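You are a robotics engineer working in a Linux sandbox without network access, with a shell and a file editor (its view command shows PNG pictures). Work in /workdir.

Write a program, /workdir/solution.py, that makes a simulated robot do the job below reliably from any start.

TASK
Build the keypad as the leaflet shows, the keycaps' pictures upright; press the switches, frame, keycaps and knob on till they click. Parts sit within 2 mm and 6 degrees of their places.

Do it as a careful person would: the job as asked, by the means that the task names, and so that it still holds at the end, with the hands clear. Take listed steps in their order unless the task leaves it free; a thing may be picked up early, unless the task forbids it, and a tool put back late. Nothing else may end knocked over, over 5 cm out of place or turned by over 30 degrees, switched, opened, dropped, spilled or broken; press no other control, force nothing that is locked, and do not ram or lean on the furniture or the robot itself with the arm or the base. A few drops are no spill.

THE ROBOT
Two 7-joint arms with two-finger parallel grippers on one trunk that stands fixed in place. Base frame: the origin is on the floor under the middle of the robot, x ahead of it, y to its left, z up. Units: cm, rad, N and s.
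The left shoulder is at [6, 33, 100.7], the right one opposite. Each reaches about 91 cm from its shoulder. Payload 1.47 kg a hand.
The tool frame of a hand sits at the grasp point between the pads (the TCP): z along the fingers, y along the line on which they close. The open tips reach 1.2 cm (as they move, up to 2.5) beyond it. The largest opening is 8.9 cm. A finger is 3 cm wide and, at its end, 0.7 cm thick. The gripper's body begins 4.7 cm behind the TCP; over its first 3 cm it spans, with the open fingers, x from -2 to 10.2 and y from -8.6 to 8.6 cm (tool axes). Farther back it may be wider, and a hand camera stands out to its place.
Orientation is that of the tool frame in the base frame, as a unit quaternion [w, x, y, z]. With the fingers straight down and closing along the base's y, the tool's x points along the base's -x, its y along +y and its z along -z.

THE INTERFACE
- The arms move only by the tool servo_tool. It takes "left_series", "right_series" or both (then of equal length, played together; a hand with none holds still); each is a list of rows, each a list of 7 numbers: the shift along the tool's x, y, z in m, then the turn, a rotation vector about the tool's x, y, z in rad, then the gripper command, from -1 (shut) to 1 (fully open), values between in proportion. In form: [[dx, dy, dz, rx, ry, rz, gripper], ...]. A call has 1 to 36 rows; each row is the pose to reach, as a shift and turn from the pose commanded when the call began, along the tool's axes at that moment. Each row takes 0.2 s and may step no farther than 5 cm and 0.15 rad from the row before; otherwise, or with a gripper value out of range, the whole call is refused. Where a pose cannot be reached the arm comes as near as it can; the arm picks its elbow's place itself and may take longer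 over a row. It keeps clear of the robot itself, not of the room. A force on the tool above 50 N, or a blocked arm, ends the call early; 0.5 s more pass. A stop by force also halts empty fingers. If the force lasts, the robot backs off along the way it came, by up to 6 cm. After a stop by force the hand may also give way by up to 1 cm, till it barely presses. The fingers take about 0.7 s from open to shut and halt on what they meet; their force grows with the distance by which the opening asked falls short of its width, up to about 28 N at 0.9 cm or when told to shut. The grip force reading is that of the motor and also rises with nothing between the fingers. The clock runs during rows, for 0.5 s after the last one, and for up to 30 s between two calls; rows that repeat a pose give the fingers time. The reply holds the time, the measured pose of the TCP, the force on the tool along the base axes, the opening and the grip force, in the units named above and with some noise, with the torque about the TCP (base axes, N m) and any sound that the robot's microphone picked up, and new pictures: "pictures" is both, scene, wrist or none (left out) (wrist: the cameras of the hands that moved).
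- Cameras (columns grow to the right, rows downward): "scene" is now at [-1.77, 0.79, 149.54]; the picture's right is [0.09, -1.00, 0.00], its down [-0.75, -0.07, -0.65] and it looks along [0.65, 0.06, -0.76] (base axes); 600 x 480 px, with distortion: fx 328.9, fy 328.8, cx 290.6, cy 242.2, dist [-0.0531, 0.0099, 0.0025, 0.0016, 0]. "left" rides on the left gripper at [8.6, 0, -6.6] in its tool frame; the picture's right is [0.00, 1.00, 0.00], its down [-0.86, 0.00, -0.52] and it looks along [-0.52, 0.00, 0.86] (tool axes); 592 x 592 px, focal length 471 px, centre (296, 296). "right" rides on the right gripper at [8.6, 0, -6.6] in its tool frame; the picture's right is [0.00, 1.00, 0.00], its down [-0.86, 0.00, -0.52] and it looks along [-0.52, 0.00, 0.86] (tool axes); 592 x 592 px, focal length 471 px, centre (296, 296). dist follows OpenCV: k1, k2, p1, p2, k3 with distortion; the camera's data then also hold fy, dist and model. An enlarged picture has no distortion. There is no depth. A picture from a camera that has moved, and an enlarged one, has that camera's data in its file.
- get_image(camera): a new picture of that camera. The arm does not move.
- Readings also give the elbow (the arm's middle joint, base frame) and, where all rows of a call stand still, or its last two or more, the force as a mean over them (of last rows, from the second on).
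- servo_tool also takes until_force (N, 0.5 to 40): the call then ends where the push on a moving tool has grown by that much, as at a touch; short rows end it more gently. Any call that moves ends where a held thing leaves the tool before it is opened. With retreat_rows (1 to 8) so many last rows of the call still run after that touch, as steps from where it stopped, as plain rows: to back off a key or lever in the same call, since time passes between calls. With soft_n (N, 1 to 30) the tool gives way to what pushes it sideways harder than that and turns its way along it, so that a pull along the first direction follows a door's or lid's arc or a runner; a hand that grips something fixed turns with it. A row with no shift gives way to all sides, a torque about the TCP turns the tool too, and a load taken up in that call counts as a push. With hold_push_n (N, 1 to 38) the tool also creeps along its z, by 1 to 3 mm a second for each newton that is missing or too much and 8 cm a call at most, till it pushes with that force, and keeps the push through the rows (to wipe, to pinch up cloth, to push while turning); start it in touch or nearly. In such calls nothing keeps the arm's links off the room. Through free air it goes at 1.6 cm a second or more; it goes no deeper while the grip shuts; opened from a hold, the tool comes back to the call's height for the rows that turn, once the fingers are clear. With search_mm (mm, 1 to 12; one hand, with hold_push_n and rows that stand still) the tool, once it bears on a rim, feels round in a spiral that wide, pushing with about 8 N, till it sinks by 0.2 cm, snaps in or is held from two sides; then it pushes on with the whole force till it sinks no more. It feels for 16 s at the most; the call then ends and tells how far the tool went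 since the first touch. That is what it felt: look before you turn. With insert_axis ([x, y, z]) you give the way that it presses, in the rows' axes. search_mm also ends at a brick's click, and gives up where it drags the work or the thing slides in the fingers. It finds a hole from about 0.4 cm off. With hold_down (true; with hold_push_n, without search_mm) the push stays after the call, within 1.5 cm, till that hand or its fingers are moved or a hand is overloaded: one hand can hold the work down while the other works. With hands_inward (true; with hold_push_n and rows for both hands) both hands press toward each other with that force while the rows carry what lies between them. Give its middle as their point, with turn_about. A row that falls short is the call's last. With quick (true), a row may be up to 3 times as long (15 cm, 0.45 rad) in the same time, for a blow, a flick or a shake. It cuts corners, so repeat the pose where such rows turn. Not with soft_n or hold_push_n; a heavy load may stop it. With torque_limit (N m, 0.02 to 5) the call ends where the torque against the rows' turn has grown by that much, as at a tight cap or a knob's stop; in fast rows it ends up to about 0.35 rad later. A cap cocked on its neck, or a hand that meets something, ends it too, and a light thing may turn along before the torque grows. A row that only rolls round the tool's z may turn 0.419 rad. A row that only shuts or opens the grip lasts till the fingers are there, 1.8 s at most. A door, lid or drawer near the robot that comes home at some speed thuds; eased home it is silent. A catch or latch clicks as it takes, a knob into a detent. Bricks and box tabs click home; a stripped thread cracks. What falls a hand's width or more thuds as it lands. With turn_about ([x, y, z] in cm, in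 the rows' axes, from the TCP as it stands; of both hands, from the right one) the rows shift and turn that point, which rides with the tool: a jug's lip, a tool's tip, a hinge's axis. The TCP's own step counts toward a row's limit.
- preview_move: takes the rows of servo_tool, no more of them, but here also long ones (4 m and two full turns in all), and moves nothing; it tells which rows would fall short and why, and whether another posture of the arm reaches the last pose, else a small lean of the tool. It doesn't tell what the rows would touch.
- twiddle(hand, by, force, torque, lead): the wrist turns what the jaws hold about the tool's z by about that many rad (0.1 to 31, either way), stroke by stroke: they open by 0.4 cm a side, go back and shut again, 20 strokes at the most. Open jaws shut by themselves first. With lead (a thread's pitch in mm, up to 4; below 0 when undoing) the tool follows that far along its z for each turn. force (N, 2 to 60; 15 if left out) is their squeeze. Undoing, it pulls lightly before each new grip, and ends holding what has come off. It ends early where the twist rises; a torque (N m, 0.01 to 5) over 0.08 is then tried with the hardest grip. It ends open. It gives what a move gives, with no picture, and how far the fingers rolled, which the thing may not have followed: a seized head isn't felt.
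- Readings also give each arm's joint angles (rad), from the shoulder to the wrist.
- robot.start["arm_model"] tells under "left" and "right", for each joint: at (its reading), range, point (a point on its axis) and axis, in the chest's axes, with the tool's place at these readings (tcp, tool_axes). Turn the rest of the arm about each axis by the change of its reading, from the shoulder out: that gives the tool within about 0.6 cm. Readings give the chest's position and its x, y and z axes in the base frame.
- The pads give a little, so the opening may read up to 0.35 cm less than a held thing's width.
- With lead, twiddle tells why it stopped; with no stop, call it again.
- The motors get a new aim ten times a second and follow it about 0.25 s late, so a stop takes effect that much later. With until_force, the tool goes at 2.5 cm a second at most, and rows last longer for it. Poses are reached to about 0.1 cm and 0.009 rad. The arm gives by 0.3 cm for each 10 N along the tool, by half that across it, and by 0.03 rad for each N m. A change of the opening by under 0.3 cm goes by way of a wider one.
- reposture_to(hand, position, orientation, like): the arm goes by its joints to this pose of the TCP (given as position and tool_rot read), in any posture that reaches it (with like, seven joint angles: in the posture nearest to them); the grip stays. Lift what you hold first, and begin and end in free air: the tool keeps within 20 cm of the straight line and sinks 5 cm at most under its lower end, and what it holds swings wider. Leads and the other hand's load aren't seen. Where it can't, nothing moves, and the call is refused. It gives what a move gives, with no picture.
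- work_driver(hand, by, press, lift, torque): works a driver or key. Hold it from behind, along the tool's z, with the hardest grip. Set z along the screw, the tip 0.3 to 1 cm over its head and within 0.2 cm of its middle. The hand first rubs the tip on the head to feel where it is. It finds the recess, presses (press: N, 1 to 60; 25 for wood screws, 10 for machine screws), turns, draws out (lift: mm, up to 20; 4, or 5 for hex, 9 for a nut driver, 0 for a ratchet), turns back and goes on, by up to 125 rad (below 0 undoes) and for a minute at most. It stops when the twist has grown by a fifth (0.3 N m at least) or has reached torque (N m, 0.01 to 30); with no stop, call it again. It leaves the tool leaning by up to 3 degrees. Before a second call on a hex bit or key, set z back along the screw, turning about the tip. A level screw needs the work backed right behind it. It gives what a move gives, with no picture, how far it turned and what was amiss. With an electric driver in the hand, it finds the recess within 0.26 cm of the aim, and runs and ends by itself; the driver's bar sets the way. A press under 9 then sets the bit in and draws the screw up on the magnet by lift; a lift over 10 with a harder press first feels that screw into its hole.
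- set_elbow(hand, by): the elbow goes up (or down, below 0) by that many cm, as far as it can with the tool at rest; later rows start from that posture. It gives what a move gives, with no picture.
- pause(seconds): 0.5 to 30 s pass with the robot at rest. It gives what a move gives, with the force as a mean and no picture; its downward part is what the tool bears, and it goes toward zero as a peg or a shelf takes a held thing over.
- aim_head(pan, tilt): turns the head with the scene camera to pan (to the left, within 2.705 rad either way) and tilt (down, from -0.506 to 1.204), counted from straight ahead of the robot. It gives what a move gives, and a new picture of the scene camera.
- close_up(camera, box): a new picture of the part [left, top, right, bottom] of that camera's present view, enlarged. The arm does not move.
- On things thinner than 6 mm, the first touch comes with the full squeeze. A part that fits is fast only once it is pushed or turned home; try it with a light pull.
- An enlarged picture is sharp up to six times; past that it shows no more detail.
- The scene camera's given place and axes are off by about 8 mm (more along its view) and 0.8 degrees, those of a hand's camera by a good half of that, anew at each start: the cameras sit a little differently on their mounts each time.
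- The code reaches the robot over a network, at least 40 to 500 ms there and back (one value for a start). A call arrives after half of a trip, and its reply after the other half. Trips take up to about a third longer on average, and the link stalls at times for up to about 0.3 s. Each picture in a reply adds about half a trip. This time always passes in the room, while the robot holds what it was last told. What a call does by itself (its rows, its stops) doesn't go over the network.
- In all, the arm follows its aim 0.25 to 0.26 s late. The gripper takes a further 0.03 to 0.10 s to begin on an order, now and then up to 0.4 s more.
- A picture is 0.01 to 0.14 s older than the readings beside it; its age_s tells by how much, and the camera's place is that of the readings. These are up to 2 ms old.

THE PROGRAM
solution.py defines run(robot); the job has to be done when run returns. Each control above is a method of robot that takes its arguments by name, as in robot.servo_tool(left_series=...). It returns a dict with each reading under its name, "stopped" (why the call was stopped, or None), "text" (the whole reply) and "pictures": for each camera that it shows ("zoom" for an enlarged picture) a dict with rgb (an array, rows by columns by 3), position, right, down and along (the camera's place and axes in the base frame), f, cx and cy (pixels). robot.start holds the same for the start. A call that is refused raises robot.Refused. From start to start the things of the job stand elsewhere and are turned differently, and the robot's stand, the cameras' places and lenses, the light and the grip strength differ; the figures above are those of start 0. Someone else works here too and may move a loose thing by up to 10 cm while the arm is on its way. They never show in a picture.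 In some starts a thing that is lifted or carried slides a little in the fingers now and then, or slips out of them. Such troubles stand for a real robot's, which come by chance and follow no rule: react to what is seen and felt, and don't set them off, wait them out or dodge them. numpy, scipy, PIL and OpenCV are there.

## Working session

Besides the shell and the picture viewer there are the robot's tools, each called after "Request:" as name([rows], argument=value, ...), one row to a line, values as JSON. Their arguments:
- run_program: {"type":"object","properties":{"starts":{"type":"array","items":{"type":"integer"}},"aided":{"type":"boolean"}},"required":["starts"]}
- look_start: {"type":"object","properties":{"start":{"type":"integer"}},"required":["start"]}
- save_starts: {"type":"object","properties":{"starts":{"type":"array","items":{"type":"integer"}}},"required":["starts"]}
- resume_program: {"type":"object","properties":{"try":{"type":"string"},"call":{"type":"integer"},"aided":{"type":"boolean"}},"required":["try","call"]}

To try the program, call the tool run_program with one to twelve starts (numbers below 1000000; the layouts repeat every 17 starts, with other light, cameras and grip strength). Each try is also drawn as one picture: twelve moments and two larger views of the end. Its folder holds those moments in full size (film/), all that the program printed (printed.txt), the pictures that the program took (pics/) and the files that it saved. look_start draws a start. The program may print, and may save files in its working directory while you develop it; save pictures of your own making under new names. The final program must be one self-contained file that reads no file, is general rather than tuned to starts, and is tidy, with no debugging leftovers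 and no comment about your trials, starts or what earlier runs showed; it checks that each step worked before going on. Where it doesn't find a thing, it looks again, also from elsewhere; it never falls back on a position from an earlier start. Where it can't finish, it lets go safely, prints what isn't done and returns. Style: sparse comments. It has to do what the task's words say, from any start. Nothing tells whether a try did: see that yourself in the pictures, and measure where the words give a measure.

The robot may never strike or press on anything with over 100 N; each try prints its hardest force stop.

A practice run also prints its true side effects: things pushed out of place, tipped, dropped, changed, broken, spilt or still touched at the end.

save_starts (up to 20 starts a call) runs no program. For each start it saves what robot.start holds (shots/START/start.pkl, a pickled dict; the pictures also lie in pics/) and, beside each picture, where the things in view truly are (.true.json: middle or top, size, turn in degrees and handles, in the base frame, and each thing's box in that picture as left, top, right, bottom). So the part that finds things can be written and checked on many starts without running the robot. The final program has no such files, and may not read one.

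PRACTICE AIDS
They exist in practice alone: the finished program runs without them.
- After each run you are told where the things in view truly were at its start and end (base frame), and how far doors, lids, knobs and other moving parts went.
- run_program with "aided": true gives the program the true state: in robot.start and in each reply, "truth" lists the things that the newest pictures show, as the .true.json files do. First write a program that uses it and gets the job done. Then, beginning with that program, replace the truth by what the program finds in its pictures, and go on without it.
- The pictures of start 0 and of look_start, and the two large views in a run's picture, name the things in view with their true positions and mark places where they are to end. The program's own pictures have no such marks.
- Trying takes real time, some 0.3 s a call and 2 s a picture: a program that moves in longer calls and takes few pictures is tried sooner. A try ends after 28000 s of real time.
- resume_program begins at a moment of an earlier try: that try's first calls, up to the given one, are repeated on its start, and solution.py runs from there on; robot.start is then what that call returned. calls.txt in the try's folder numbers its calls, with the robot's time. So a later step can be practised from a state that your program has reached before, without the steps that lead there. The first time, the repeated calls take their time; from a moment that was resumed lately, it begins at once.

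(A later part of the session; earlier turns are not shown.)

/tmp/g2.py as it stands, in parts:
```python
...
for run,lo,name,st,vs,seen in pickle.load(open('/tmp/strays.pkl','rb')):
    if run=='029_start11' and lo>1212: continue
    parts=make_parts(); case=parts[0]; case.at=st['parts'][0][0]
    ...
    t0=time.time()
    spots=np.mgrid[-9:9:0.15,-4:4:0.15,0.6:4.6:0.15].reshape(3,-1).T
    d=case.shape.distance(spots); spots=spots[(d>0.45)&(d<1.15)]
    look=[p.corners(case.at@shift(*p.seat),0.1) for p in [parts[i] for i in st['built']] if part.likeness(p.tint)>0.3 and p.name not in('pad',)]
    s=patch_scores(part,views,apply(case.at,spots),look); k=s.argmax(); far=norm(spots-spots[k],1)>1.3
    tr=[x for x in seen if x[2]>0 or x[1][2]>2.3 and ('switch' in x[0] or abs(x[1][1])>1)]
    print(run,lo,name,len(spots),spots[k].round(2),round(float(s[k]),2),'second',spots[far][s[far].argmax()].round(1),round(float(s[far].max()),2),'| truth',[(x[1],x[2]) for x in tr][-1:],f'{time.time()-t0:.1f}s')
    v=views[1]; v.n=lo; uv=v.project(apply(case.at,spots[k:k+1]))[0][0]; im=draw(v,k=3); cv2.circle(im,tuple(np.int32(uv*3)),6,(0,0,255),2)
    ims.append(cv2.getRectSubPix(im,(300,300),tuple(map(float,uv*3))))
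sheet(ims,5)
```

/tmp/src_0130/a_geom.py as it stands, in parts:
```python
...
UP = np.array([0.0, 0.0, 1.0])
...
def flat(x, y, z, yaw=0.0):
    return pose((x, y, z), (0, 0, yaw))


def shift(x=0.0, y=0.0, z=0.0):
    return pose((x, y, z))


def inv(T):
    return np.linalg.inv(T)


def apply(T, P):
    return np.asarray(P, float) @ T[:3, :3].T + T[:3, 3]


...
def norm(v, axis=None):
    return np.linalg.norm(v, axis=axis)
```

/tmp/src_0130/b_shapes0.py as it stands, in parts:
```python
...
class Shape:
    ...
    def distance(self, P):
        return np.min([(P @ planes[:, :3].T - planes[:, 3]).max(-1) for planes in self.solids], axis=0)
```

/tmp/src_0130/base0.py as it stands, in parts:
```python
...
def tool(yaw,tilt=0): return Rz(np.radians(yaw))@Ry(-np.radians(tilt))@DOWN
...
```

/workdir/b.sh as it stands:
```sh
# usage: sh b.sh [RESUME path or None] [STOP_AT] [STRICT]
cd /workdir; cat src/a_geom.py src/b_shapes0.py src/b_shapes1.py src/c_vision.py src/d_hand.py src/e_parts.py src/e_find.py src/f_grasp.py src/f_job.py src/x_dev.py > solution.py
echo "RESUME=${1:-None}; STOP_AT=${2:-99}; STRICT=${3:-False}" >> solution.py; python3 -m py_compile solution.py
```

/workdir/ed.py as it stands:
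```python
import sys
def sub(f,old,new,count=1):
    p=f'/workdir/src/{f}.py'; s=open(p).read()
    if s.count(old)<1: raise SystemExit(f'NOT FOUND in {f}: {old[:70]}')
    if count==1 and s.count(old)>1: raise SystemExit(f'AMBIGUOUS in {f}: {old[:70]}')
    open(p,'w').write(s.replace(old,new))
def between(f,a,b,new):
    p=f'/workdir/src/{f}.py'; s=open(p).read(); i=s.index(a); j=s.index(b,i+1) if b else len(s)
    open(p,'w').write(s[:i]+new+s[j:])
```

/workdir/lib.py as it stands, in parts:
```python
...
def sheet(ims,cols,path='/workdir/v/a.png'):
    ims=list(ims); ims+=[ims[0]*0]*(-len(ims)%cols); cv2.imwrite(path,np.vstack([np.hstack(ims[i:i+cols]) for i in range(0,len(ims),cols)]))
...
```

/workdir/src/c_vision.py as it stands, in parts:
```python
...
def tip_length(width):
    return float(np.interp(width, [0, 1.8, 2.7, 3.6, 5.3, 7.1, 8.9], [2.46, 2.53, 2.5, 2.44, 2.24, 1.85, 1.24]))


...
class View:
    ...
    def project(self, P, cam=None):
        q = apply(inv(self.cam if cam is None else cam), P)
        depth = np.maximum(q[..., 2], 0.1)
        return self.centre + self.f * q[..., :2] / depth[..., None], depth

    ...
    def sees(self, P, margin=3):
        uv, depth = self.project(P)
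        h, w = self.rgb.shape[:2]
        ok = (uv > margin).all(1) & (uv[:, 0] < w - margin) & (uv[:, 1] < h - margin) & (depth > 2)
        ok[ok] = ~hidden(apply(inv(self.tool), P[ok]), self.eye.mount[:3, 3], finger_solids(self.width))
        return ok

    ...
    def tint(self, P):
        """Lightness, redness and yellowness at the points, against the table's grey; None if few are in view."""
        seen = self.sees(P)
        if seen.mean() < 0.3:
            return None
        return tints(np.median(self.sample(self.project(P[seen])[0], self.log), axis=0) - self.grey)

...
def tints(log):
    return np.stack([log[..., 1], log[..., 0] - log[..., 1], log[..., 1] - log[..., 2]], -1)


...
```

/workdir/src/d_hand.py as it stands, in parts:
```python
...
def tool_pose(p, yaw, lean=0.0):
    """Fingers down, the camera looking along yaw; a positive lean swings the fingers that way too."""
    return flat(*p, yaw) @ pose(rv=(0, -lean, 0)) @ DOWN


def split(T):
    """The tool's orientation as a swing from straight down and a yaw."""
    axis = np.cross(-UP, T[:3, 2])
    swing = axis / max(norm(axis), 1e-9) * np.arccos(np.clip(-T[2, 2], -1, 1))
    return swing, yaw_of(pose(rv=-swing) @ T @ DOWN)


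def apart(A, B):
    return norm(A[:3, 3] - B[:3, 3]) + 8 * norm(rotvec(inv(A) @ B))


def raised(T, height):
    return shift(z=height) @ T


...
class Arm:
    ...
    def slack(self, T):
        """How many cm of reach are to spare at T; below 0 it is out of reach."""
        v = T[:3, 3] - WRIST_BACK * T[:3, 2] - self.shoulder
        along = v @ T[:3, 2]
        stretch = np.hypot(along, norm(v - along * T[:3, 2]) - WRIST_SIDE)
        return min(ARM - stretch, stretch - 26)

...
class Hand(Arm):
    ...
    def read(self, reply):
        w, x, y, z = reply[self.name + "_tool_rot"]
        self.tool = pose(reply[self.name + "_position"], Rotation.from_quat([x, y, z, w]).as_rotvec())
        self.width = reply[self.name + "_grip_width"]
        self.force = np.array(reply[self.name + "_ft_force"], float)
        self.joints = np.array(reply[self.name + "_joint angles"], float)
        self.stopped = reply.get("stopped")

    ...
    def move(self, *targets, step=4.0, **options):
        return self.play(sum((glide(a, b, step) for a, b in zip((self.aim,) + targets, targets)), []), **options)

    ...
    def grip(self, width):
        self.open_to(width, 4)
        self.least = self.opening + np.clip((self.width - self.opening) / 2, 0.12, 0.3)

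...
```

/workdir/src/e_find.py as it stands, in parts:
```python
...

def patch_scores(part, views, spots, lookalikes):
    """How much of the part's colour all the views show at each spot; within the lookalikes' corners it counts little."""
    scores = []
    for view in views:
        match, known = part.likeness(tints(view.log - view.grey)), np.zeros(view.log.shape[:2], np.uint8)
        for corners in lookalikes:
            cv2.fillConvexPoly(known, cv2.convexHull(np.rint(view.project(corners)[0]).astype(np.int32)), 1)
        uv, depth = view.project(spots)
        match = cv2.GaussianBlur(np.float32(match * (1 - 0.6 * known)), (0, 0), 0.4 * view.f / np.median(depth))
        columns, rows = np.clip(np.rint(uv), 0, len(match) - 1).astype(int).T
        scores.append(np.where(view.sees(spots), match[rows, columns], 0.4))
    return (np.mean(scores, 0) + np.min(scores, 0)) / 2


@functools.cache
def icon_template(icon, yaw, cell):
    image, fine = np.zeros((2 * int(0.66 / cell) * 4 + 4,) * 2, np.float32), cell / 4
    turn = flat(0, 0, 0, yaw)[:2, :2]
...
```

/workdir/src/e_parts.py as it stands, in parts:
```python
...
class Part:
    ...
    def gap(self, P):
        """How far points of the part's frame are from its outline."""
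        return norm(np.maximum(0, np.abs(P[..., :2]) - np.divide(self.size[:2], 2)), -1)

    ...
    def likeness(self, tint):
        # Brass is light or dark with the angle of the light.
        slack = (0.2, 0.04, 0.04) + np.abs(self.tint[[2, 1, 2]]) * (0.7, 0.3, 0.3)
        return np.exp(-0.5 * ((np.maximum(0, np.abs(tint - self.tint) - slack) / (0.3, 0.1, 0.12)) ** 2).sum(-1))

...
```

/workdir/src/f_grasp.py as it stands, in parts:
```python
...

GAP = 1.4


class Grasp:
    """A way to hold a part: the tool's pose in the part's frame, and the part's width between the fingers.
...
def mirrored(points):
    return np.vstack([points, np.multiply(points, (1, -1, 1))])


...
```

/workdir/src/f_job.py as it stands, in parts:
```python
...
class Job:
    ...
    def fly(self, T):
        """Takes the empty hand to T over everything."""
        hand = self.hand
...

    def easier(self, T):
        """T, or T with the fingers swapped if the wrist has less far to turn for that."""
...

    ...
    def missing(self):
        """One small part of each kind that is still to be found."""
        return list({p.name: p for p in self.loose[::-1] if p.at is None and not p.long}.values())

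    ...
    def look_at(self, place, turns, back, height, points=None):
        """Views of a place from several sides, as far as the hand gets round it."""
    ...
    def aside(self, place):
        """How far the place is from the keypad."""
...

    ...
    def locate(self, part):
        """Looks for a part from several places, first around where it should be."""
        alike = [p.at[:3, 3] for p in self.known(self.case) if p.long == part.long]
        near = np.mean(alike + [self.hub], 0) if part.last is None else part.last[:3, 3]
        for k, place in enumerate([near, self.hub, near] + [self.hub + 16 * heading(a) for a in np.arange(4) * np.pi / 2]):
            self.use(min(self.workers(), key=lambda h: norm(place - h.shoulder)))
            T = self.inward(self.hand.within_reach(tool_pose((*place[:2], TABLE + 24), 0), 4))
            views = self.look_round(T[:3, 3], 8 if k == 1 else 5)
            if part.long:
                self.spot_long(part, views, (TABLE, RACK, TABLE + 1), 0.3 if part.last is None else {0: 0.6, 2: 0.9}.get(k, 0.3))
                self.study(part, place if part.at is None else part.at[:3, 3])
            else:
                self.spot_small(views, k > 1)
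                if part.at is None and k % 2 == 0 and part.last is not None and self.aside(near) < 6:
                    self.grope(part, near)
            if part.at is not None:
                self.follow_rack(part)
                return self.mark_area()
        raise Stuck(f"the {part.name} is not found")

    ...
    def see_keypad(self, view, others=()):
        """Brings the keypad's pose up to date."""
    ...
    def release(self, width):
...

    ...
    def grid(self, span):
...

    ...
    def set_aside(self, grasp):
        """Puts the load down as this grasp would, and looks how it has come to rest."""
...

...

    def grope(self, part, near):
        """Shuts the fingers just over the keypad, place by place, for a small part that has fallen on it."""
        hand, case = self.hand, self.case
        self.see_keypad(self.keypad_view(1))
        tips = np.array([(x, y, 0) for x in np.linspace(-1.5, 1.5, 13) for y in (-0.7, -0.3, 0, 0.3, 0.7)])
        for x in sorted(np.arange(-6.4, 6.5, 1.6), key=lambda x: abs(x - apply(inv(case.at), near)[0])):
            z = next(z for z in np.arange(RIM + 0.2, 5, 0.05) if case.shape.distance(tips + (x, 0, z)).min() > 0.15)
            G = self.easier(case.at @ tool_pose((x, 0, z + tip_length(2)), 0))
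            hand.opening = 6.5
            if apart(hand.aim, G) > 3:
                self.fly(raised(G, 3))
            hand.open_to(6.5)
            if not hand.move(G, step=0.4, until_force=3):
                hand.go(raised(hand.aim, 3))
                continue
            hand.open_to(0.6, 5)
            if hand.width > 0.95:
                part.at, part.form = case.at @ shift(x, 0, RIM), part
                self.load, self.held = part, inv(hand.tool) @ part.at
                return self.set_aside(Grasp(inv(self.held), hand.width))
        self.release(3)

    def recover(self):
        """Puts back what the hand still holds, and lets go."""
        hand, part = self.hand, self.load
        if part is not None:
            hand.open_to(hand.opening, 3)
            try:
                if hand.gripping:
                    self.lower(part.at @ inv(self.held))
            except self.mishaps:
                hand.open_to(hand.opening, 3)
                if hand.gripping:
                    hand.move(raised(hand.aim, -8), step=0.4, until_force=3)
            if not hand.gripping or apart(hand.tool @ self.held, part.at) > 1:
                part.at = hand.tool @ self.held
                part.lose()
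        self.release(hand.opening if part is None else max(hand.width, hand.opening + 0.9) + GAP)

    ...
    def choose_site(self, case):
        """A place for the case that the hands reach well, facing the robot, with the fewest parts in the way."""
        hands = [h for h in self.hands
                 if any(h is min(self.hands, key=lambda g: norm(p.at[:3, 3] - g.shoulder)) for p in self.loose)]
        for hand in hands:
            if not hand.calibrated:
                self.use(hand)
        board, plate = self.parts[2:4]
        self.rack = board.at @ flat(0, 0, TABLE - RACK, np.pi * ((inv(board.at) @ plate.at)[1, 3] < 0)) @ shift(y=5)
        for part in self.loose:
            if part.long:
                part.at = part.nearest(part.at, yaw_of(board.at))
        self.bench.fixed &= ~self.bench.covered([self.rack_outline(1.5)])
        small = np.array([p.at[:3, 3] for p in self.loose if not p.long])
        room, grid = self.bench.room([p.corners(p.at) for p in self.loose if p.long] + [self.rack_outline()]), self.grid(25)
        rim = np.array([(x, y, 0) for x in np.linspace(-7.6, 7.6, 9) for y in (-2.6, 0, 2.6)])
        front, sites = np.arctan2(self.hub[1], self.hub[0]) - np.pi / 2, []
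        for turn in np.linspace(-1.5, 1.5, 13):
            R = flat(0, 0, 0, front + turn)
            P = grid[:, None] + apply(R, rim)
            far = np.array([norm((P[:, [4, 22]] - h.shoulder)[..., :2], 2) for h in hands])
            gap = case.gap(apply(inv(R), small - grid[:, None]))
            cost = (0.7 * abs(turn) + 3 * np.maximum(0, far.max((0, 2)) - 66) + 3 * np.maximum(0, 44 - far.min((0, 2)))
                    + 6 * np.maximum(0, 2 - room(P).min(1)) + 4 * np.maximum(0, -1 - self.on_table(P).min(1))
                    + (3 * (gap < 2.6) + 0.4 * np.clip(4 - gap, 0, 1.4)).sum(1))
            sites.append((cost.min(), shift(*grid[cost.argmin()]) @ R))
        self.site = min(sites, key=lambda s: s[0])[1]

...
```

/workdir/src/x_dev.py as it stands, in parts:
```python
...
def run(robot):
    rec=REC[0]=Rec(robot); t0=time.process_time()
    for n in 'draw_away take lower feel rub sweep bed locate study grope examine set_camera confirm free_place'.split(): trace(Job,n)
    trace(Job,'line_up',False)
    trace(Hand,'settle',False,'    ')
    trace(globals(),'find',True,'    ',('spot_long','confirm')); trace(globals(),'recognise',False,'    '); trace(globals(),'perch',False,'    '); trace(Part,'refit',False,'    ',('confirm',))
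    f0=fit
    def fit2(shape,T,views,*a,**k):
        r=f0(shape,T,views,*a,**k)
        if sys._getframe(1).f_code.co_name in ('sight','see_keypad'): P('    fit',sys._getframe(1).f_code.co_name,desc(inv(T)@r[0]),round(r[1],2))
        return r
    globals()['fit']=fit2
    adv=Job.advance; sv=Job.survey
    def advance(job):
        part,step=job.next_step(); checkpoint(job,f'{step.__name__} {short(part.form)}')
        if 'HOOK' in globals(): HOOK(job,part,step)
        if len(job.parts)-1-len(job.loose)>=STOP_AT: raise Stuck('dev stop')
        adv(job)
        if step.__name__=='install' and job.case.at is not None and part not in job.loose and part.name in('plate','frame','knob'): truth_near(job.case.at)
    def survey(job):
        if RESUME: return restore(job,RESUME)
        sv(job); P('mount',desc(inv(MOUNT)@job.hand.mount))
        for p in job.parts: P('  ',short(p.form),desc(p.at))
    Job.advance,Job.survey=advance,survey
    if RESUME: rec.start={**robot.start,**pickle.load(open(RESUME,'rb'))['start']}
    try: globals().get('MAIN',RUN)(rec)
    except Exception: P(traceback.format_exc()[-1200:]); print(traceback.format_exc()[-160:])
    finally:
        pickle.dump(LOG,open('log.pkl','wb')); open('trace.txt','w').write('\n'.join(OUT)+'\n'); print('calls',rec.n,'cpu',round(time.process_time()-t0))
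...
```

View /workdir/v/a.png

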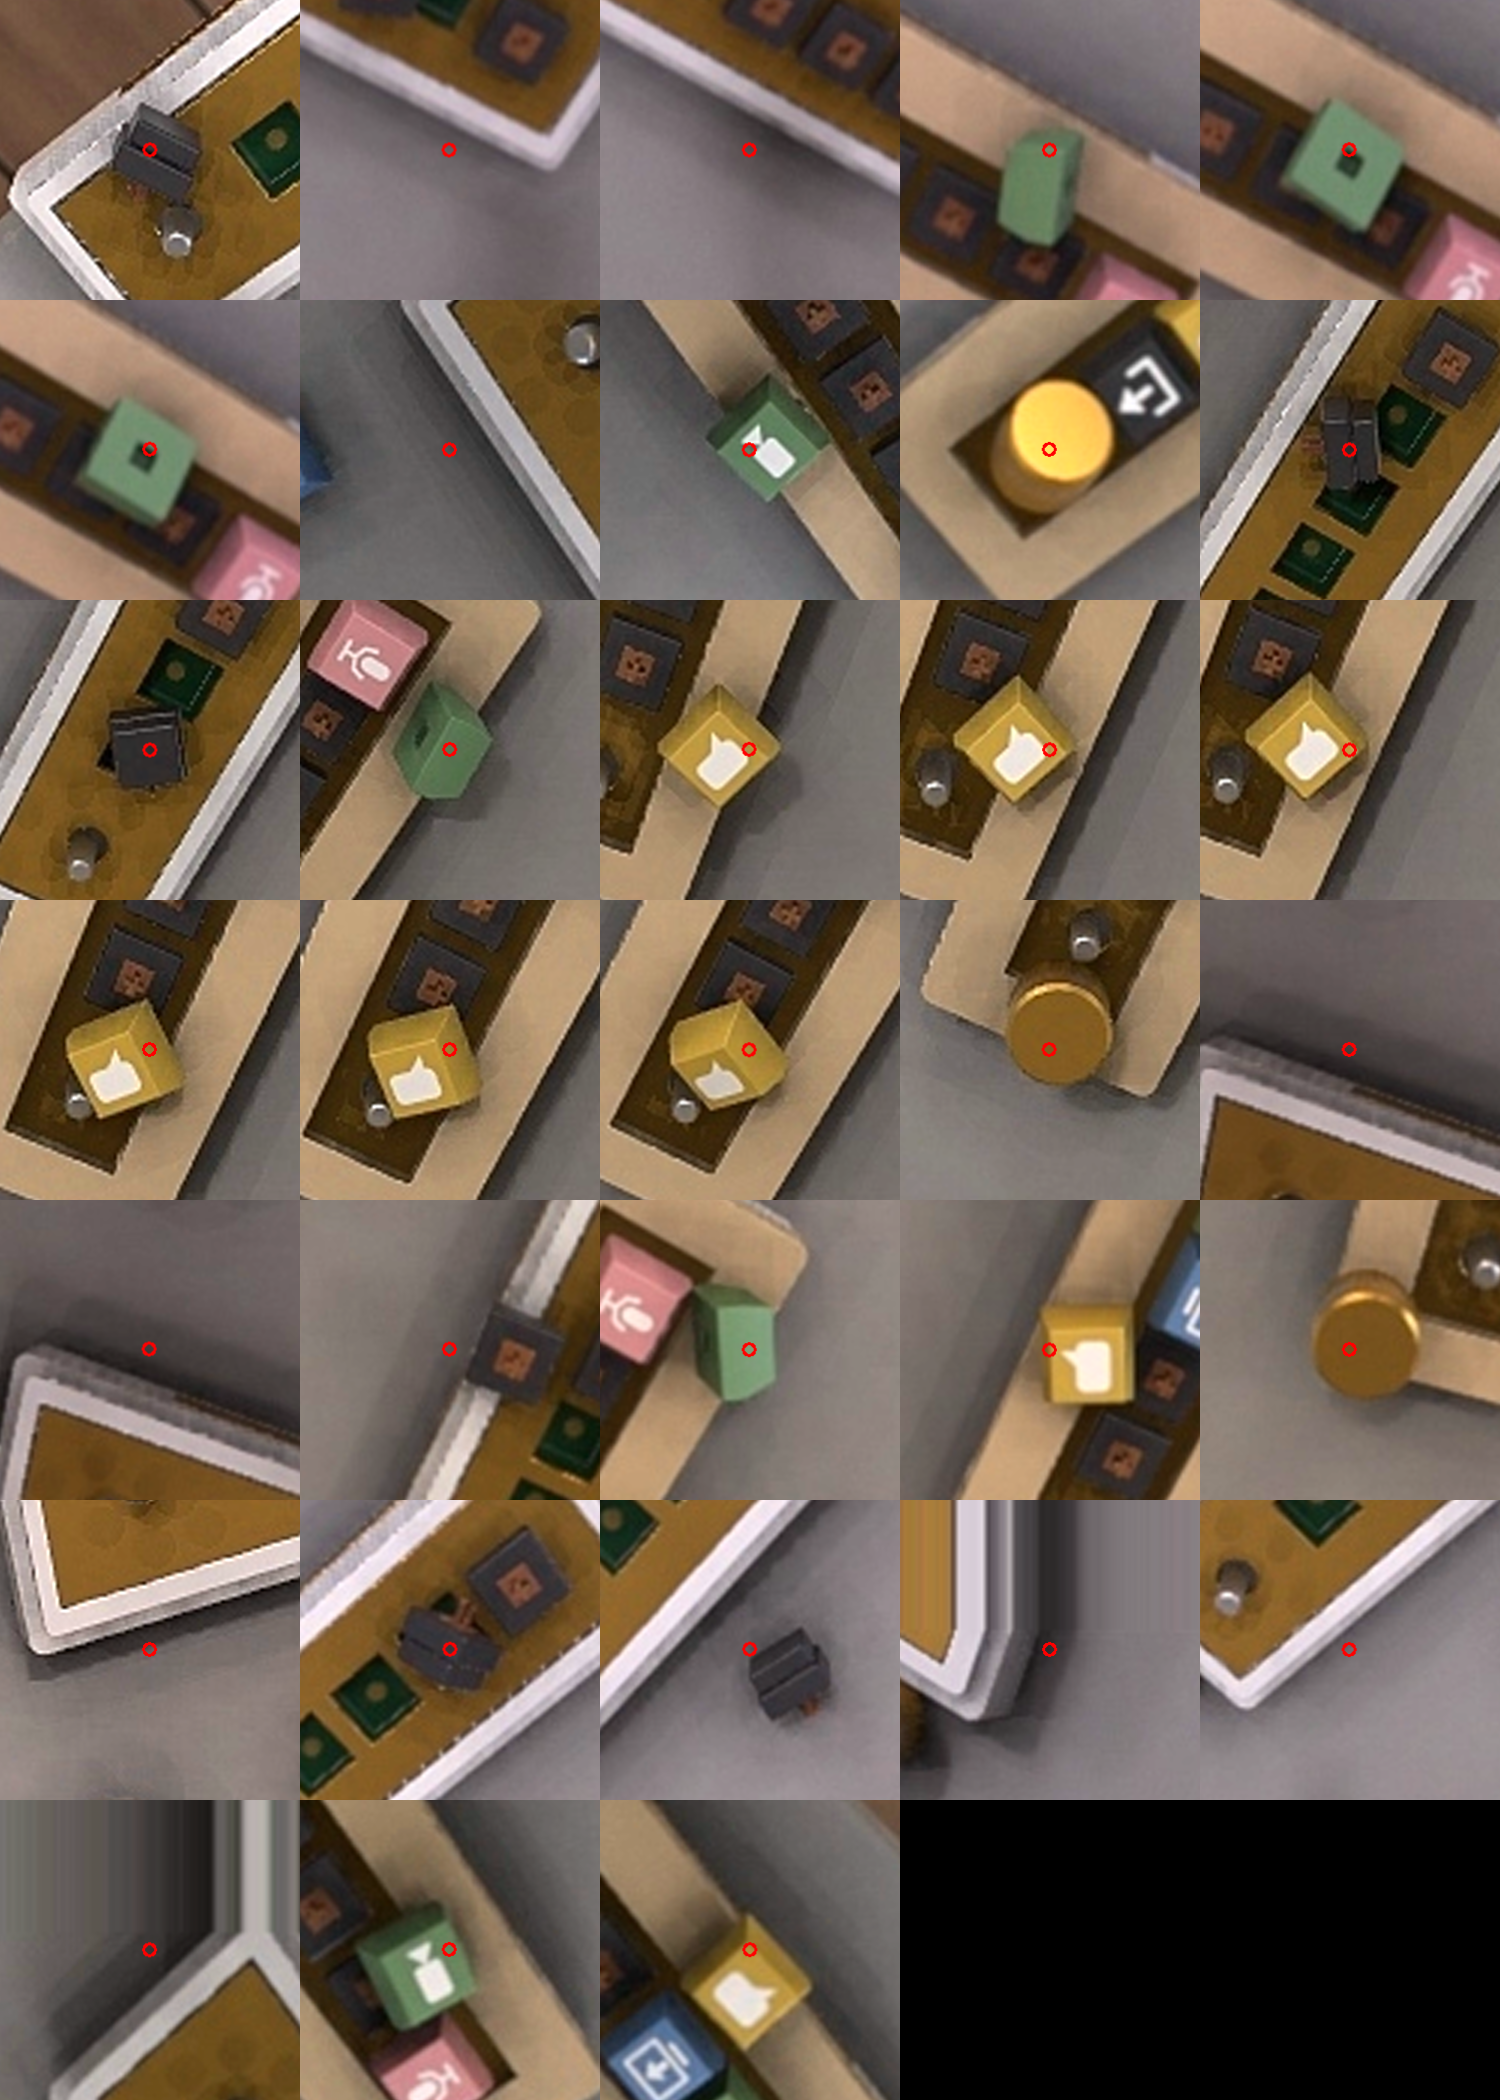

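```bash
cd /workdir; export OMP_NUM_THREADS=1; python3 - <<'E'
from ed import *
between('e_find','def patch_scores','@functools.cache','''def patch_scores(part, views, spots, lookalikes):
    """How much of the part's colour all the views show at each spot; within the lookalikes' corners it counts little."""
    scores = []
    for view in views:
        uv, depth = view.project(spots)
        match, scale = np.float32(part.likeness(tints(view.log - view.grey)) ** 4), view.f / np.median(depth)
        for kind, size in ((cv2.MORPH_OPEN, 0.15), (cv2.MORPH_CLOSE, 0.9)):
            match = cv2.morphologyEx(match, kind, cv2.getStructuringElement(cv2.MORPH_ELLIPSE, (int(size * scale) | 1,) * 2))
        known = np.zeros(match.shape, np.float32)
        for corners in lookalikes:
            cv2.fillConvexPoly(known, cv2.convexHull(np.rint(view.project(corners)[0]).astype(np.int32)), 0.7)
        columns, rows = np.clip(np.rint(uv), 0, len(match) - 1).astype(int).T
        scores.append(np.where(view.sees(spots), cv2.GaussianBlur(match * (1 - known), (0, 0), 0.5 * scale)[rows, columns], 0.3))
    return (np.mean(scores, 0) + np.min(scores, 0)) / 2


''')
s=open('/tmp/g2.py').read()
s=s.replace("np.mgrid[-9:9:0.15,-4:4:0.15,0.6:4.6:0.15]","np.mgrid[-7.8:7.9:0.15,-2.7:2.8:0.15,1.9:4.6:0.15]").replace("and p.name not in('pad',)","and not p.long").replace("(d>0.45)","(d>0.3)")
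s=s.replace("cv2.getRectSubPix(im,(300,300),tuple(map(float,uv*3)))","cv2.resize(cv2.getRectSubPix(im,(300,300),tuple(map(float,uv*3))),(150,150))").replace("sheet(ims,5)","sheet(ims,9)")
open('/tmp/g2.py','w').write(s)
E
python3 /tmp/g2.py | sed 's/array//g; s/  */ /g; s/029_start//' | cut -c1-150
```

```text
1 667 switch 29739 [ 4.35 -1.65 2.8 ] 0.41 second [5.9 2.7 2.6] 0.3 | truth [(([ 4.5 , -1.45, 2.5 ]), 90)] 0.5s
11 611 switch 27777 [-1.8 0.15 2.2 ] 0.67 second [-5.1 2.7 2. ] 0.32 | truth [(([-1.73, 0.14, 2.5 ]), 0)] 0.4s
11 753 switch 29739 [ 1.2 -1.35 2.35] 0.64 second [-3. 2.7 2.8] 0.45 | truth [(([ 1.16, -1.18, 2.6 ]), 1)] 0.5s
11 1133 camera 28960 [-2.25 -1.65 3.4 ] 0.74 second [-2.6 -2.7 2.6] 0.31 | truth [(([-2.35, -1.56, 3.2 ]), 105)] 0.8s
11 1169 camera 28960 [-1.8 -0.9 3.4] 0.82 second [-2.7 -1.5 2.6] 0.35 | truth [(([-1.73, -0.77, 3.1 ]), 148)] 0.7s
11 1212 camera 28960 [-1.8 -0.9 3.25] 0.82 second [-0.9 -0.2 3.8] 0.33 | truth [(([-1.8 , -0.46, 3. ]), 143)] 0.6s
12 456 switch 27777 [-3. 1.35 2.65] 0.77 second [-2.8 2.7 1.9] 0.52 | truth [(([-3.02, 1.2 , 2.5 ]), 1)] 0.4s
12 1087 camera 28960 [-0.9 2.25 2.8 ] 0.82 second [-0.6 1.3 3.7] 0.38 | truth [(([-0.75, 2.12, 2.9 ]), 0)] 0.7s
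12 1408 knob 29419 [ 4.65 -0.15 3.25] 0.95 second [ 4.2 -0.5 2. ] 0.85 | truth [(([ 4.48, -0.18, 3.4 ]), 40)] 0.8s
13 677 switch 27777 [-2.7 -0.9 2.8] 0.59 second [2.7 2.7 2. ] 0.31 | truth [(([-2.51, -1.09, 2.5 ]), 90)] 0.4s
13 840 switch 29739 [ 2.1 -0. 2.35] 0.67 second [5.6 2.7 1.9] 0.24 | truth [(([2.04, 0.06, 2. ]), 180)] 0.5s
13 1669 camera 28960 [-4.5 2.4 3.4] 0.75 second [-3.6 1.8 2.6] 0.33 | truth [(([-4.39, 2.23, 3.2 ]), 105)] 0.7s
13 1833 chat 29189 [3.45 1.95 2.65] 0.88 second [4.4 0.3 2. ] 0.77 | truth [(([-5.08, -0.01, 2.1 ]), 6)] 0.7s
13 1893 chat 29189 [3.75 1.05 2.65] 0.88 second [3.9 0.9 4. ] 0.76 | truth [(([-5.26, -0.23, 2.1 ]), 6)] 0.7s
13 1938 chat 29189 [3.75 0.9 2.35] 0.86 second [3.7 1. 3.7] 0.8 | truth [(([-5.26, -0.23, 2.1 ]), 6)] 0.7s
13 2125 chat 29189 [4.05 0.15 2.8 ] 0.86 second [3.7 0.6 4. ] 0.73 | truth [(([ 3.96, -0.08, 2.9 ]), 18)] 0.7s
13 2168 chat 29189 [ 3.9 -0. 2.8] 0.79 second [3.7 0.6 4. ] 0.7 | truth [(([ 3.95, -0.05, 2.9 ]), 19)] 0.7s
13 2210 chat 29189 [3.75 0.15 2.5 ] 0.85 second [3.6 0.1 3.8] 0.79 | truth [(([3.86, 0.11, 2.8 ]), 31)] 0.7s
13 2337 knob 29419 [ 6.3 -0. 3.1] 0.94 second [ 5. -0. 3.2] 0.89 | truth [] 0.7s
14 453 switch 27777 [-2.55 -0.45 2.35] 0.58 second [ 6.3 -2.7 1.9] 0.51 | truth [(([-2.53, -0.46, 2.5 ]), 0)] 0.4s
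14 573 switch 29739 [ 0.45 -0. 2.2 ] 0.66 second [7.8 0.7 2.3] 0.56 | truth [(([0.88, 0. , 2.1 ]), 90)] 0.6s
16 642 switch 29739 [-0.6 -2.4 2.05] 0.78 second [-0.6 -1.8 3.2] 0.62 | truth [(([-0.71, -2.06, 2.6 ]), 0)] 0.5s
16 1005 camera 28960 [-5.7 2.4 3.4] 0.65 second [-6. 1.5 4.3] 0.36 | truth [(([-5.64, 2.02, 3.2 ]), 105)] 0.7s
16 1644 chat 29189 [ 0.6 -1.65 2.8 ] 0.86 second [ 0.3 -1.6 4.2] 0.7 | truth [(([ 0.74, -1.59, 2.9 ]), 0)] 0.7s
16 1785 knob 29419 [ 6.6 -1.8 3.4] 0.9 second [ 5. -0.3 3.2] 0.87 | truth [(([ 6.72, -1.93, 3.2 ]), 0)] 0.9s
2 452 switch 27777 [-1.2 2.4 2.05] 0.52 second [-0.2 2.7 2.8] 0.47 | truth [(([-0.94, 1.41, 2.6 ]), 1)] 0.5s
4 600 switch 27777 [-3.3 -0. 2.35] 0.6 second [-3.8 0.1 3.7] 0.41 | truth [(([-3.43, -0.04, 2.2 ]), 96)] 0.5s
4 652 switch 27777 [0.3 2.7 1.9] 0.45 second [1.6 2.7 1.9] 0.4 | truth [] 0.5s
4 757 switch 28747 [7.65 2.7 1.9 ] 0.39 second [6.1 2.7 1.9] 0.32 | truth [] 0.5s
4 824 switch 29739 [-1.95 -0. 2.65] 0.24 second [0. 2.7 1.9] 0.24 | truth [(([-2.36, 0.01, 3.3 ]), 56)] 0.5s
7 409 switch 27777 [-1.65 -0. 2.35] 0.58 second [ 7.8 -0.3 1.9] 0.52 | truth [(([-1.64, -0.1 , 2.5 ]), 14)] 0.5s
7 800 camera 28960 [-3.3 -1.05 3.25] 0.81 second [-3.6 -1.5 4.4] 0.49 | truth [(([-3.26, -1.11, 3.2 ]), 16)] 0.7s
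7 948 chat 29189 [-1.35 -2.25 2.65] 0.75 second [-0.9 -2. 3.8] 0.61 | truth [(([-1.29, -2.23, 2.9 ]), 0)] 0.7s
```

View /workdir/v/a.png

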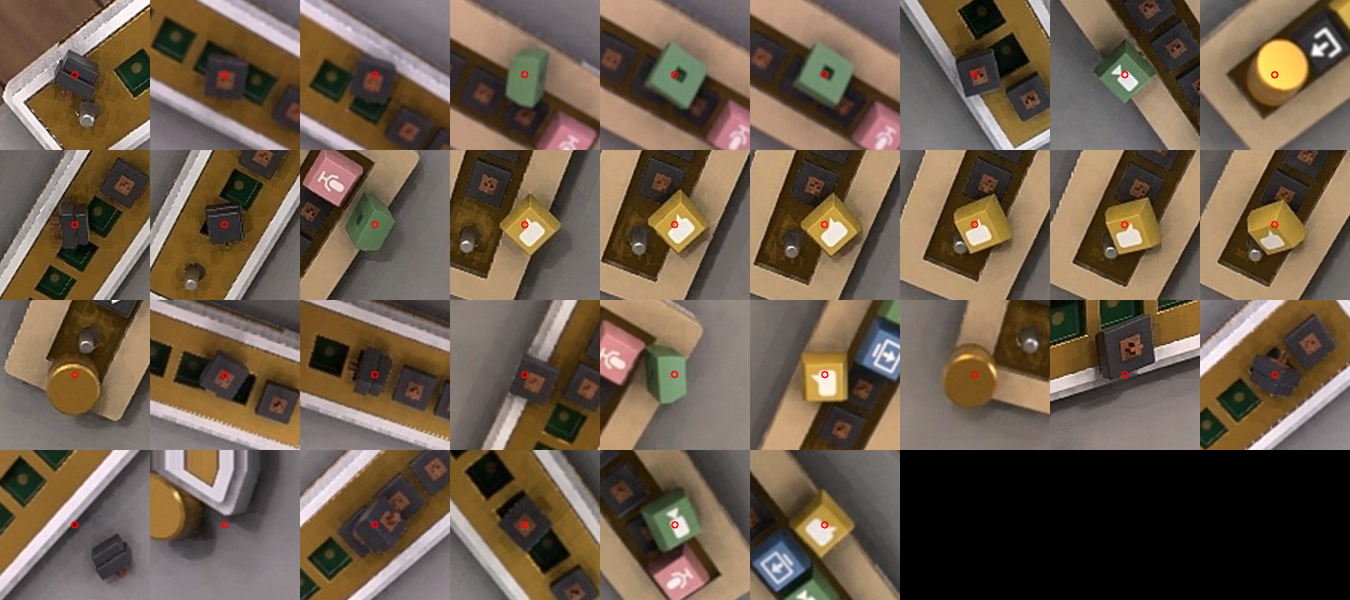

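```bash
cd /workdir; export OMP_NUM_THREADS=1; cat > /tmp/e3.py <<'E'
import sys; sys.path.insert(0,'/workdir')
from ed import *
sub('e_find','''        match, scale = np.float32(part.likeness(tints(view.log - view.grey)) ** 4), view.f / np.median(depth)
''','''        tint, scale = tints(view.log - view.grey), view.f / np.median(depth)
        match = np.float32(part.likeness(tint) ** 4 * (tint[..., 0] > part.tint[0] - 0.55))
''')
between('f_job','''    def grope(self, part, near):''','''    def recover(self):''','''    def pick_off(self, part):
        """Looks for a small part that has fallen on the keypad and sets it aside; tells whether there was one."""
        hand, case = self.hand, self.case
        views = self.look_at(case.at[:3, 3], (0.2, 1.4, 2.6, 3.8, 5.0), 2, 17)
        self.see_keypad(views[0])
        spots = np.mgrid[-7.35:7.4:0.15, -2.4:2.5:0.15, 2.1:4.6:0.15].reshape(3, -1).T
        spots = spots[np.abs(case.shape.distance(spots) - 0.7) < 0.42]
        lookalikes = [p.corners(case.at @ shift(*p.seat), 0.1) for p in self.parts
                      if not p.long and p not in self.loose and part.likeness(p.tint) > 0.3]
        scores = patch_scores(part, views, apply(case.at, spots), lookalikes)
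        for k in range(3):
            spot = spots[scores.argmax()]
            if scores.max() < 0.2 + 0.1 * k:
                break
            scores[norm((spots - spot)[:, :2], 1) < 1.1] = 0
            G = min((case.at @ T for T in pinches(case.shape, spot)),
                    key=lambda T: T[2, 3] + 0.2 * norm((T[:3, 3] - apply(case.at, spot))[:2]) + 9 * (hand.slack(T) < 1)
                    + 0.3 * sum(apart(self.easier(T), P) < 2 for P in self.tried))
            self.tried.append(self.easier(G))
            if self.pinch(self.tried[-1]):
                part.at, part.form = case.at @ shift(*spot - part.size[2] / 2 * UP), part
                self.load, self.held = part, inv(hand.tool) @ part.at
                self.set_aside(Grasp(inv(self.held), hand.width))
                return True
        return False

    def pinch(self, G):
        """Shuts the fingers at G step by step, so that nothing is squeezed away; tells whether they hold something."""
        hand = self.hand
        hand.opening = PINCH
        self.fly(raised(G, 3))
        if hand.move(G, step=0.3, until_force=3) or hand.tool[2, 3] < G[2, 3] + 0.3:
            hand.move(raised(hand.aim, 0.1 * bool(hand.stopped)))
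            for width in np.arange(PINCH - 1, 0.3, -0.4):
                hand.grip(width)
                if hand.width > width + 0.3:
                    return True
        self.release(PINCH)
        return False

''')
sub('f_job','''                if part.at is None and k % 2 == 0 and part.last is not None and self.aside(near) < 6:
                    self.grope(part, near)
''','''                fallen = part.at is None and part.last is not None and k % 2 == 0 and (k or self.aside(near) < 6)
                if fallen and self.pick_off(part):
                    return None
''')
sub('f_grasp','GAP = 1.4\n','GAP, PINCH = 1.4, 4.0\n')
s=open('/workdir/src/f_grasp.py').read().rstrip('\n')
open('/workdir/src/f_grasp.py','w').write(s+'''


def pinches(keypad, spot):
    """Tool poses from which the fingers can shut on a spot over the keypad, each as deep as the keypad lets them."""
    swept = mirrored([(x, y, 0) for x in np.linspace(-1.5, 1.5, 11) for y in np.linspace(0.6, PINCH / 2 + 0.7, 8)])
    poses = []
    for yaw, offset in itertools.product(np.arange(8) * np.pi / 8, (0, -1, 1)):
        T = flat(*spot[:2], spot[2] - 0.8, yaw) @ shift(offset)
        while keypad.distance(apply(T, swept)).min() < 0.12:
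            T = raised(T, 0.05)
        poses.append(T @ tool_pose((0, 0, tip_length(2)), 0))
    return poses


''')
sub('x_dev','study grope examine','study pick_off pinch examine')
E
python3 /tmp/e3.py && sh b.sh && cat >> /tmp/g2.py <<'E'
E
python3 - <<'E'
s=open('/tmp/g2.py').read()
s=s.replace("np.mgrid[-7.8:7.9:0.15,-2.7:2.8:0.15,1.9:4.6:0.15]","np.mgrid[-7.35:7.4:0.15, -2.4:2.5:0.15, 2.1:4.6:0.15]")
s=s.replace("far=norm(spots-spots[k],1)>1.3","far=norm((spots-spots[k])[:,:2],1)>1.1; G=min(pinches(case.shape,spots[k]),key=lambda T:T[2,3]+0.2*norm((T[:3,3]-spots[k])[:2]))")
s=s.replace("f'{time.time()-t0:.1f}s'","f'tip {G[2,3]-tip_length(2):.2f} yaw {np.degrees(split(G)[1]):.0f} off {norm((G[:3,3]-spots[k])[:2]):.0f} {time.time()-t0:.1f}s'")
open('/tmp/g2.py','w').write(s)
E
python3 /tmp/g2.py | sed 's/array//g; s/  */ /g; s/029_start//; s/[][()]//g' | cut -c1-150
```

```text
1 667 switch 25811  4.35 -1.65 2.85 0.41 second 5.8 2.4 2.1 0.2 | truth  4.5 , -1.45, 2.5 , 90 tip 2.05 yaw 68 off 0 0.8s
11 611 switch 23616 -1.8 0.15 2.25 0.67 second -4.5 2.4 2.1 0.23 | truth -1.73, 0.14, 2.5 , 0 tip 1.85 yaw 0 off 0 0.7s
11 753 switch 25811  1.2 -1.35 2.4  0.64 second -3.1 2.4 2.1 0.3 | truth  1.16, -1.18, 2.6 , 1 tip 1.85 yaw 0 off 0 0.8s
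11 1133 camera 25375 -2.25 -1.65 3.45 0.74 second -2.7 -0.6 3.8 0.26 | truth -2.35, -1.56, 3.2 , 105 tip 2.65 yaw 90 off 1 1.0s
11 1169 camera 25375 -1.8 -0.9 3.3 0.81 second -2.8 -0.4 3.6 0.34 | truth -1.73, -0.77, 3.1 , 148 tip 2.95 yaw 0 off 0 1.1s
11 1212 camera 25375 -1.8 -0.9 3.3 0.82 second -0.8 -1.3 3.  0.36 | truth -1.8 , -0.46, 3. , 143 tip 2.95 yaw 0 off 0 1.1s
12 456 switch 23616 -3. 1.35 2.7  0.77 second -2.6 2.4 2.1 0.47 | truth -3.02, 1.2 , 2.5 , 1 tip 1.90 yaw 22 off 0 0.6s
12 1087 camera 25375 -0.9 2.25 2.85 0.81 second -1.3 1.2 2.8 0.33 | truth -0.75, 2.12, 2.9 , 0 tip 2.50 yaw 90 off 0 1.1s
12 1408 knob 25489  4.5 -0.3 3.3 0.93 second 5.6 0.1 3.3 0.62 | truth  4.48, -0.18, 3.4 , 40 tip 3.00 yaw 0 off 1 1.4s
13 677 switch 23616 -2.7 -0.9 2.85 0.59 second 5.7 2.4 2.1 0.23 | truth -2.51, -1.09, 2.5 , 90 tip 2.05 yaw 0 off 1 0.6s
13 840 switch 25811 2.1 0. 2.1 0.66 second -2. 0.1 2.6 0.21 | truth 2.04, 0.06, 2. , 180 tip 1.85 yaw 0 off 0 1.0s
13 1669 camera 25375 -4.5 2.4 3.45 0.73 second -3.4 1.9 3.3 0.31 | truth -4.39, 2.23, 3.2 , 105 tip 2.65 yaw 68 off 1 1.1s
13 1833 chat 25450 3.3 2.1 2.85 0.83 second 3.8 1. 3.3 0.49 | truth -5.08, -0.01, 2.1 , 6 tip 2.50 yaw 90 off 0 1.2s
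13 1893 chat 25450 3.6 1.05 3.  0.78 second 4.1 0. 2.8 0.39 | truth -5.26, -0.23, 2.1 , 6 tip 2.50 yaw 90 off 1 1.1s
13 1938 chat 25450 3.6 1.05 3.  0.75 second 4.1 0. 2.8 0.38 | truth -5.26, -0.23, 2.1 , 6 tip 2.50 yaw 90 off 1 1.1s
13 2125 chat 25450 3.9 0.3 2.85 0.81 second 3.4 1.4 2.7 0.4 | truth  3.96, -0.08, 2.9 , 18 tip 2.50 yaw 22 off 1 1.2s
13 2168 chat 25450 3.6 0.45 3.15 0.74 second  4.5 -0.3 2.8 0.51 | truth  3.95, -0.05, 2.9 , 19 tip 2.50 yaw 22 off 1 1.0s
13 2210 chat 25450 3.75 0.15 2.55 0.82 second 3.3 1.2 2.8 0.44 | truth 3.86, 0.11, 2.8 , 31 tip 2.50 yaw 0 off 0 1.4s
13 2337 knob 25489 6.45 0. 3.75 0.89 second  4.4 -0.1 2.1 0.52 | truth  tip 2.95 yaw 0 off 0 0.8s
14 453 switch 23616 -2.55 -0.45 2.4  0.58 second  6.9 -2.4 2.6 0.38 | truth -2.53, -0.46, 2.5 , 0 tip 1.85 yaw 0 off 0 0.7s
14 573 switch 25811 0.45 0. 2.1  0.66 second  7.4 -2.4 2.1 0.42 | truth 0.88, 0. , 2.1 , 90 tip 1.85 yaw 0 off 1 1.0s
16 642 switch 25811 -0.6 -2.25 2.1  0.78 second  0.6 -2.4 2.1 0.39 | truth -0.71, -2.06, 2.6 , 0 tip 1.85 yaw 90 off 1 1.0s
16 1005 camera 25375 -5.7 2.4 3.45 0.63 second -6.1 1.4 4.  0.27 | truth -5.64, 2.02, 3.2 , 105 tip 2.65 yaw 68 off 1 1.1s
16 1644 chat 25450  0.45 -1.65 3.  0.82 second  1.5 -2.1 3.3 0.37 | truth  0.74, -1.59, 2.9 , 0 tip 2.50 yaw 90 off 1 1.5s
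16 1785 knob 25489  6.6 -1.95 3.45 0.88 second  6.2 -0.9 3.4 0.55 | truth  6.72, -1.93, 3.2 , 0 tip 2.65 yaw 90 off 0 0.8s
2 452 switch 23616 -1.05 2.25 2.1  0.52 second -1.5 1.2 2.1 0.45 | truth -0.94, 1.41, 2.6 , 1 tip 1.85 yaw 0 off 0 0.6s
4 600 switch 23616 -3.3 0. 2.25 0.6 second -4.4 0.5 2.6 0.27 | truth -3.43, -0.04, 2.2 , 96 tip 1.85 yaw 0 off 1 0.8s
4 652 switch 23616 7.35 2.4 2.1  0.23 second 0.6 2.4 2.1 0.22 | truth  tip 1.60 yaw 45 off 1 0.6s
4 757 switch 24703 7.35 2.4 2.1  0.24 second -4. 0.5 2.6 0.18 | truth  tip 1.60 yaw 45 off 1 0.7s
4 824 switch 25811 -1.95 0. 2.7  0.24 second -3.1 0.1 3.2 0.18 | truth -2.36, 0.01, 3.3 , 56 tip 2.40 yaw 0 off 0 0.9s
7 409 switch 23616 -1.65 0. 2.25 0.58 second 7.4 0.1 2.8 0.45 | truth -1.64, -0.1 , 2.5 , 14 tip 1.85 yaw 0 off 0 0.6s
7 800 camera 25375 -3.3 -1.05 3.15 0.8 second -2.2 -0.6 3.8 0.32 | truth -3.26, -1.11, 3.2 , 16 tip 2.95 yaw 0 off 1 1.3s
7 948 chat 25450 -1.35 -2.4 2.7  0.71 second -0.9 -1.3 3.3 0.32 | truth -1.29, -2.23, 2.9 , 0 tip 2.50 yaw 90 off 1 1.8s
```

```bash
cd /workdir; export OMP_NUM_THREADS=1; python3 - <<'E'
from ed import *
sub('f_job','2.1:4.6:0.15]','1.05:4.6:0.15]')
sub('f_job','''4 * np.maximum(0, -1 - self.on_table(P).min(1))
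''','''4 * np.maximum(0, -1 - depth) + 0.3 * np.maximum(0, 3 - depth)
''')
sub('f_job','''            gap = case.gap(apply(inv(R), small - grid[:, None]))
''','''            gap, depth = case.gap(apply(inv(R), small - grid[:, None])), self.on_table(P).min(1)
''')
E
sh b.sh
```

```text
(no output)
```

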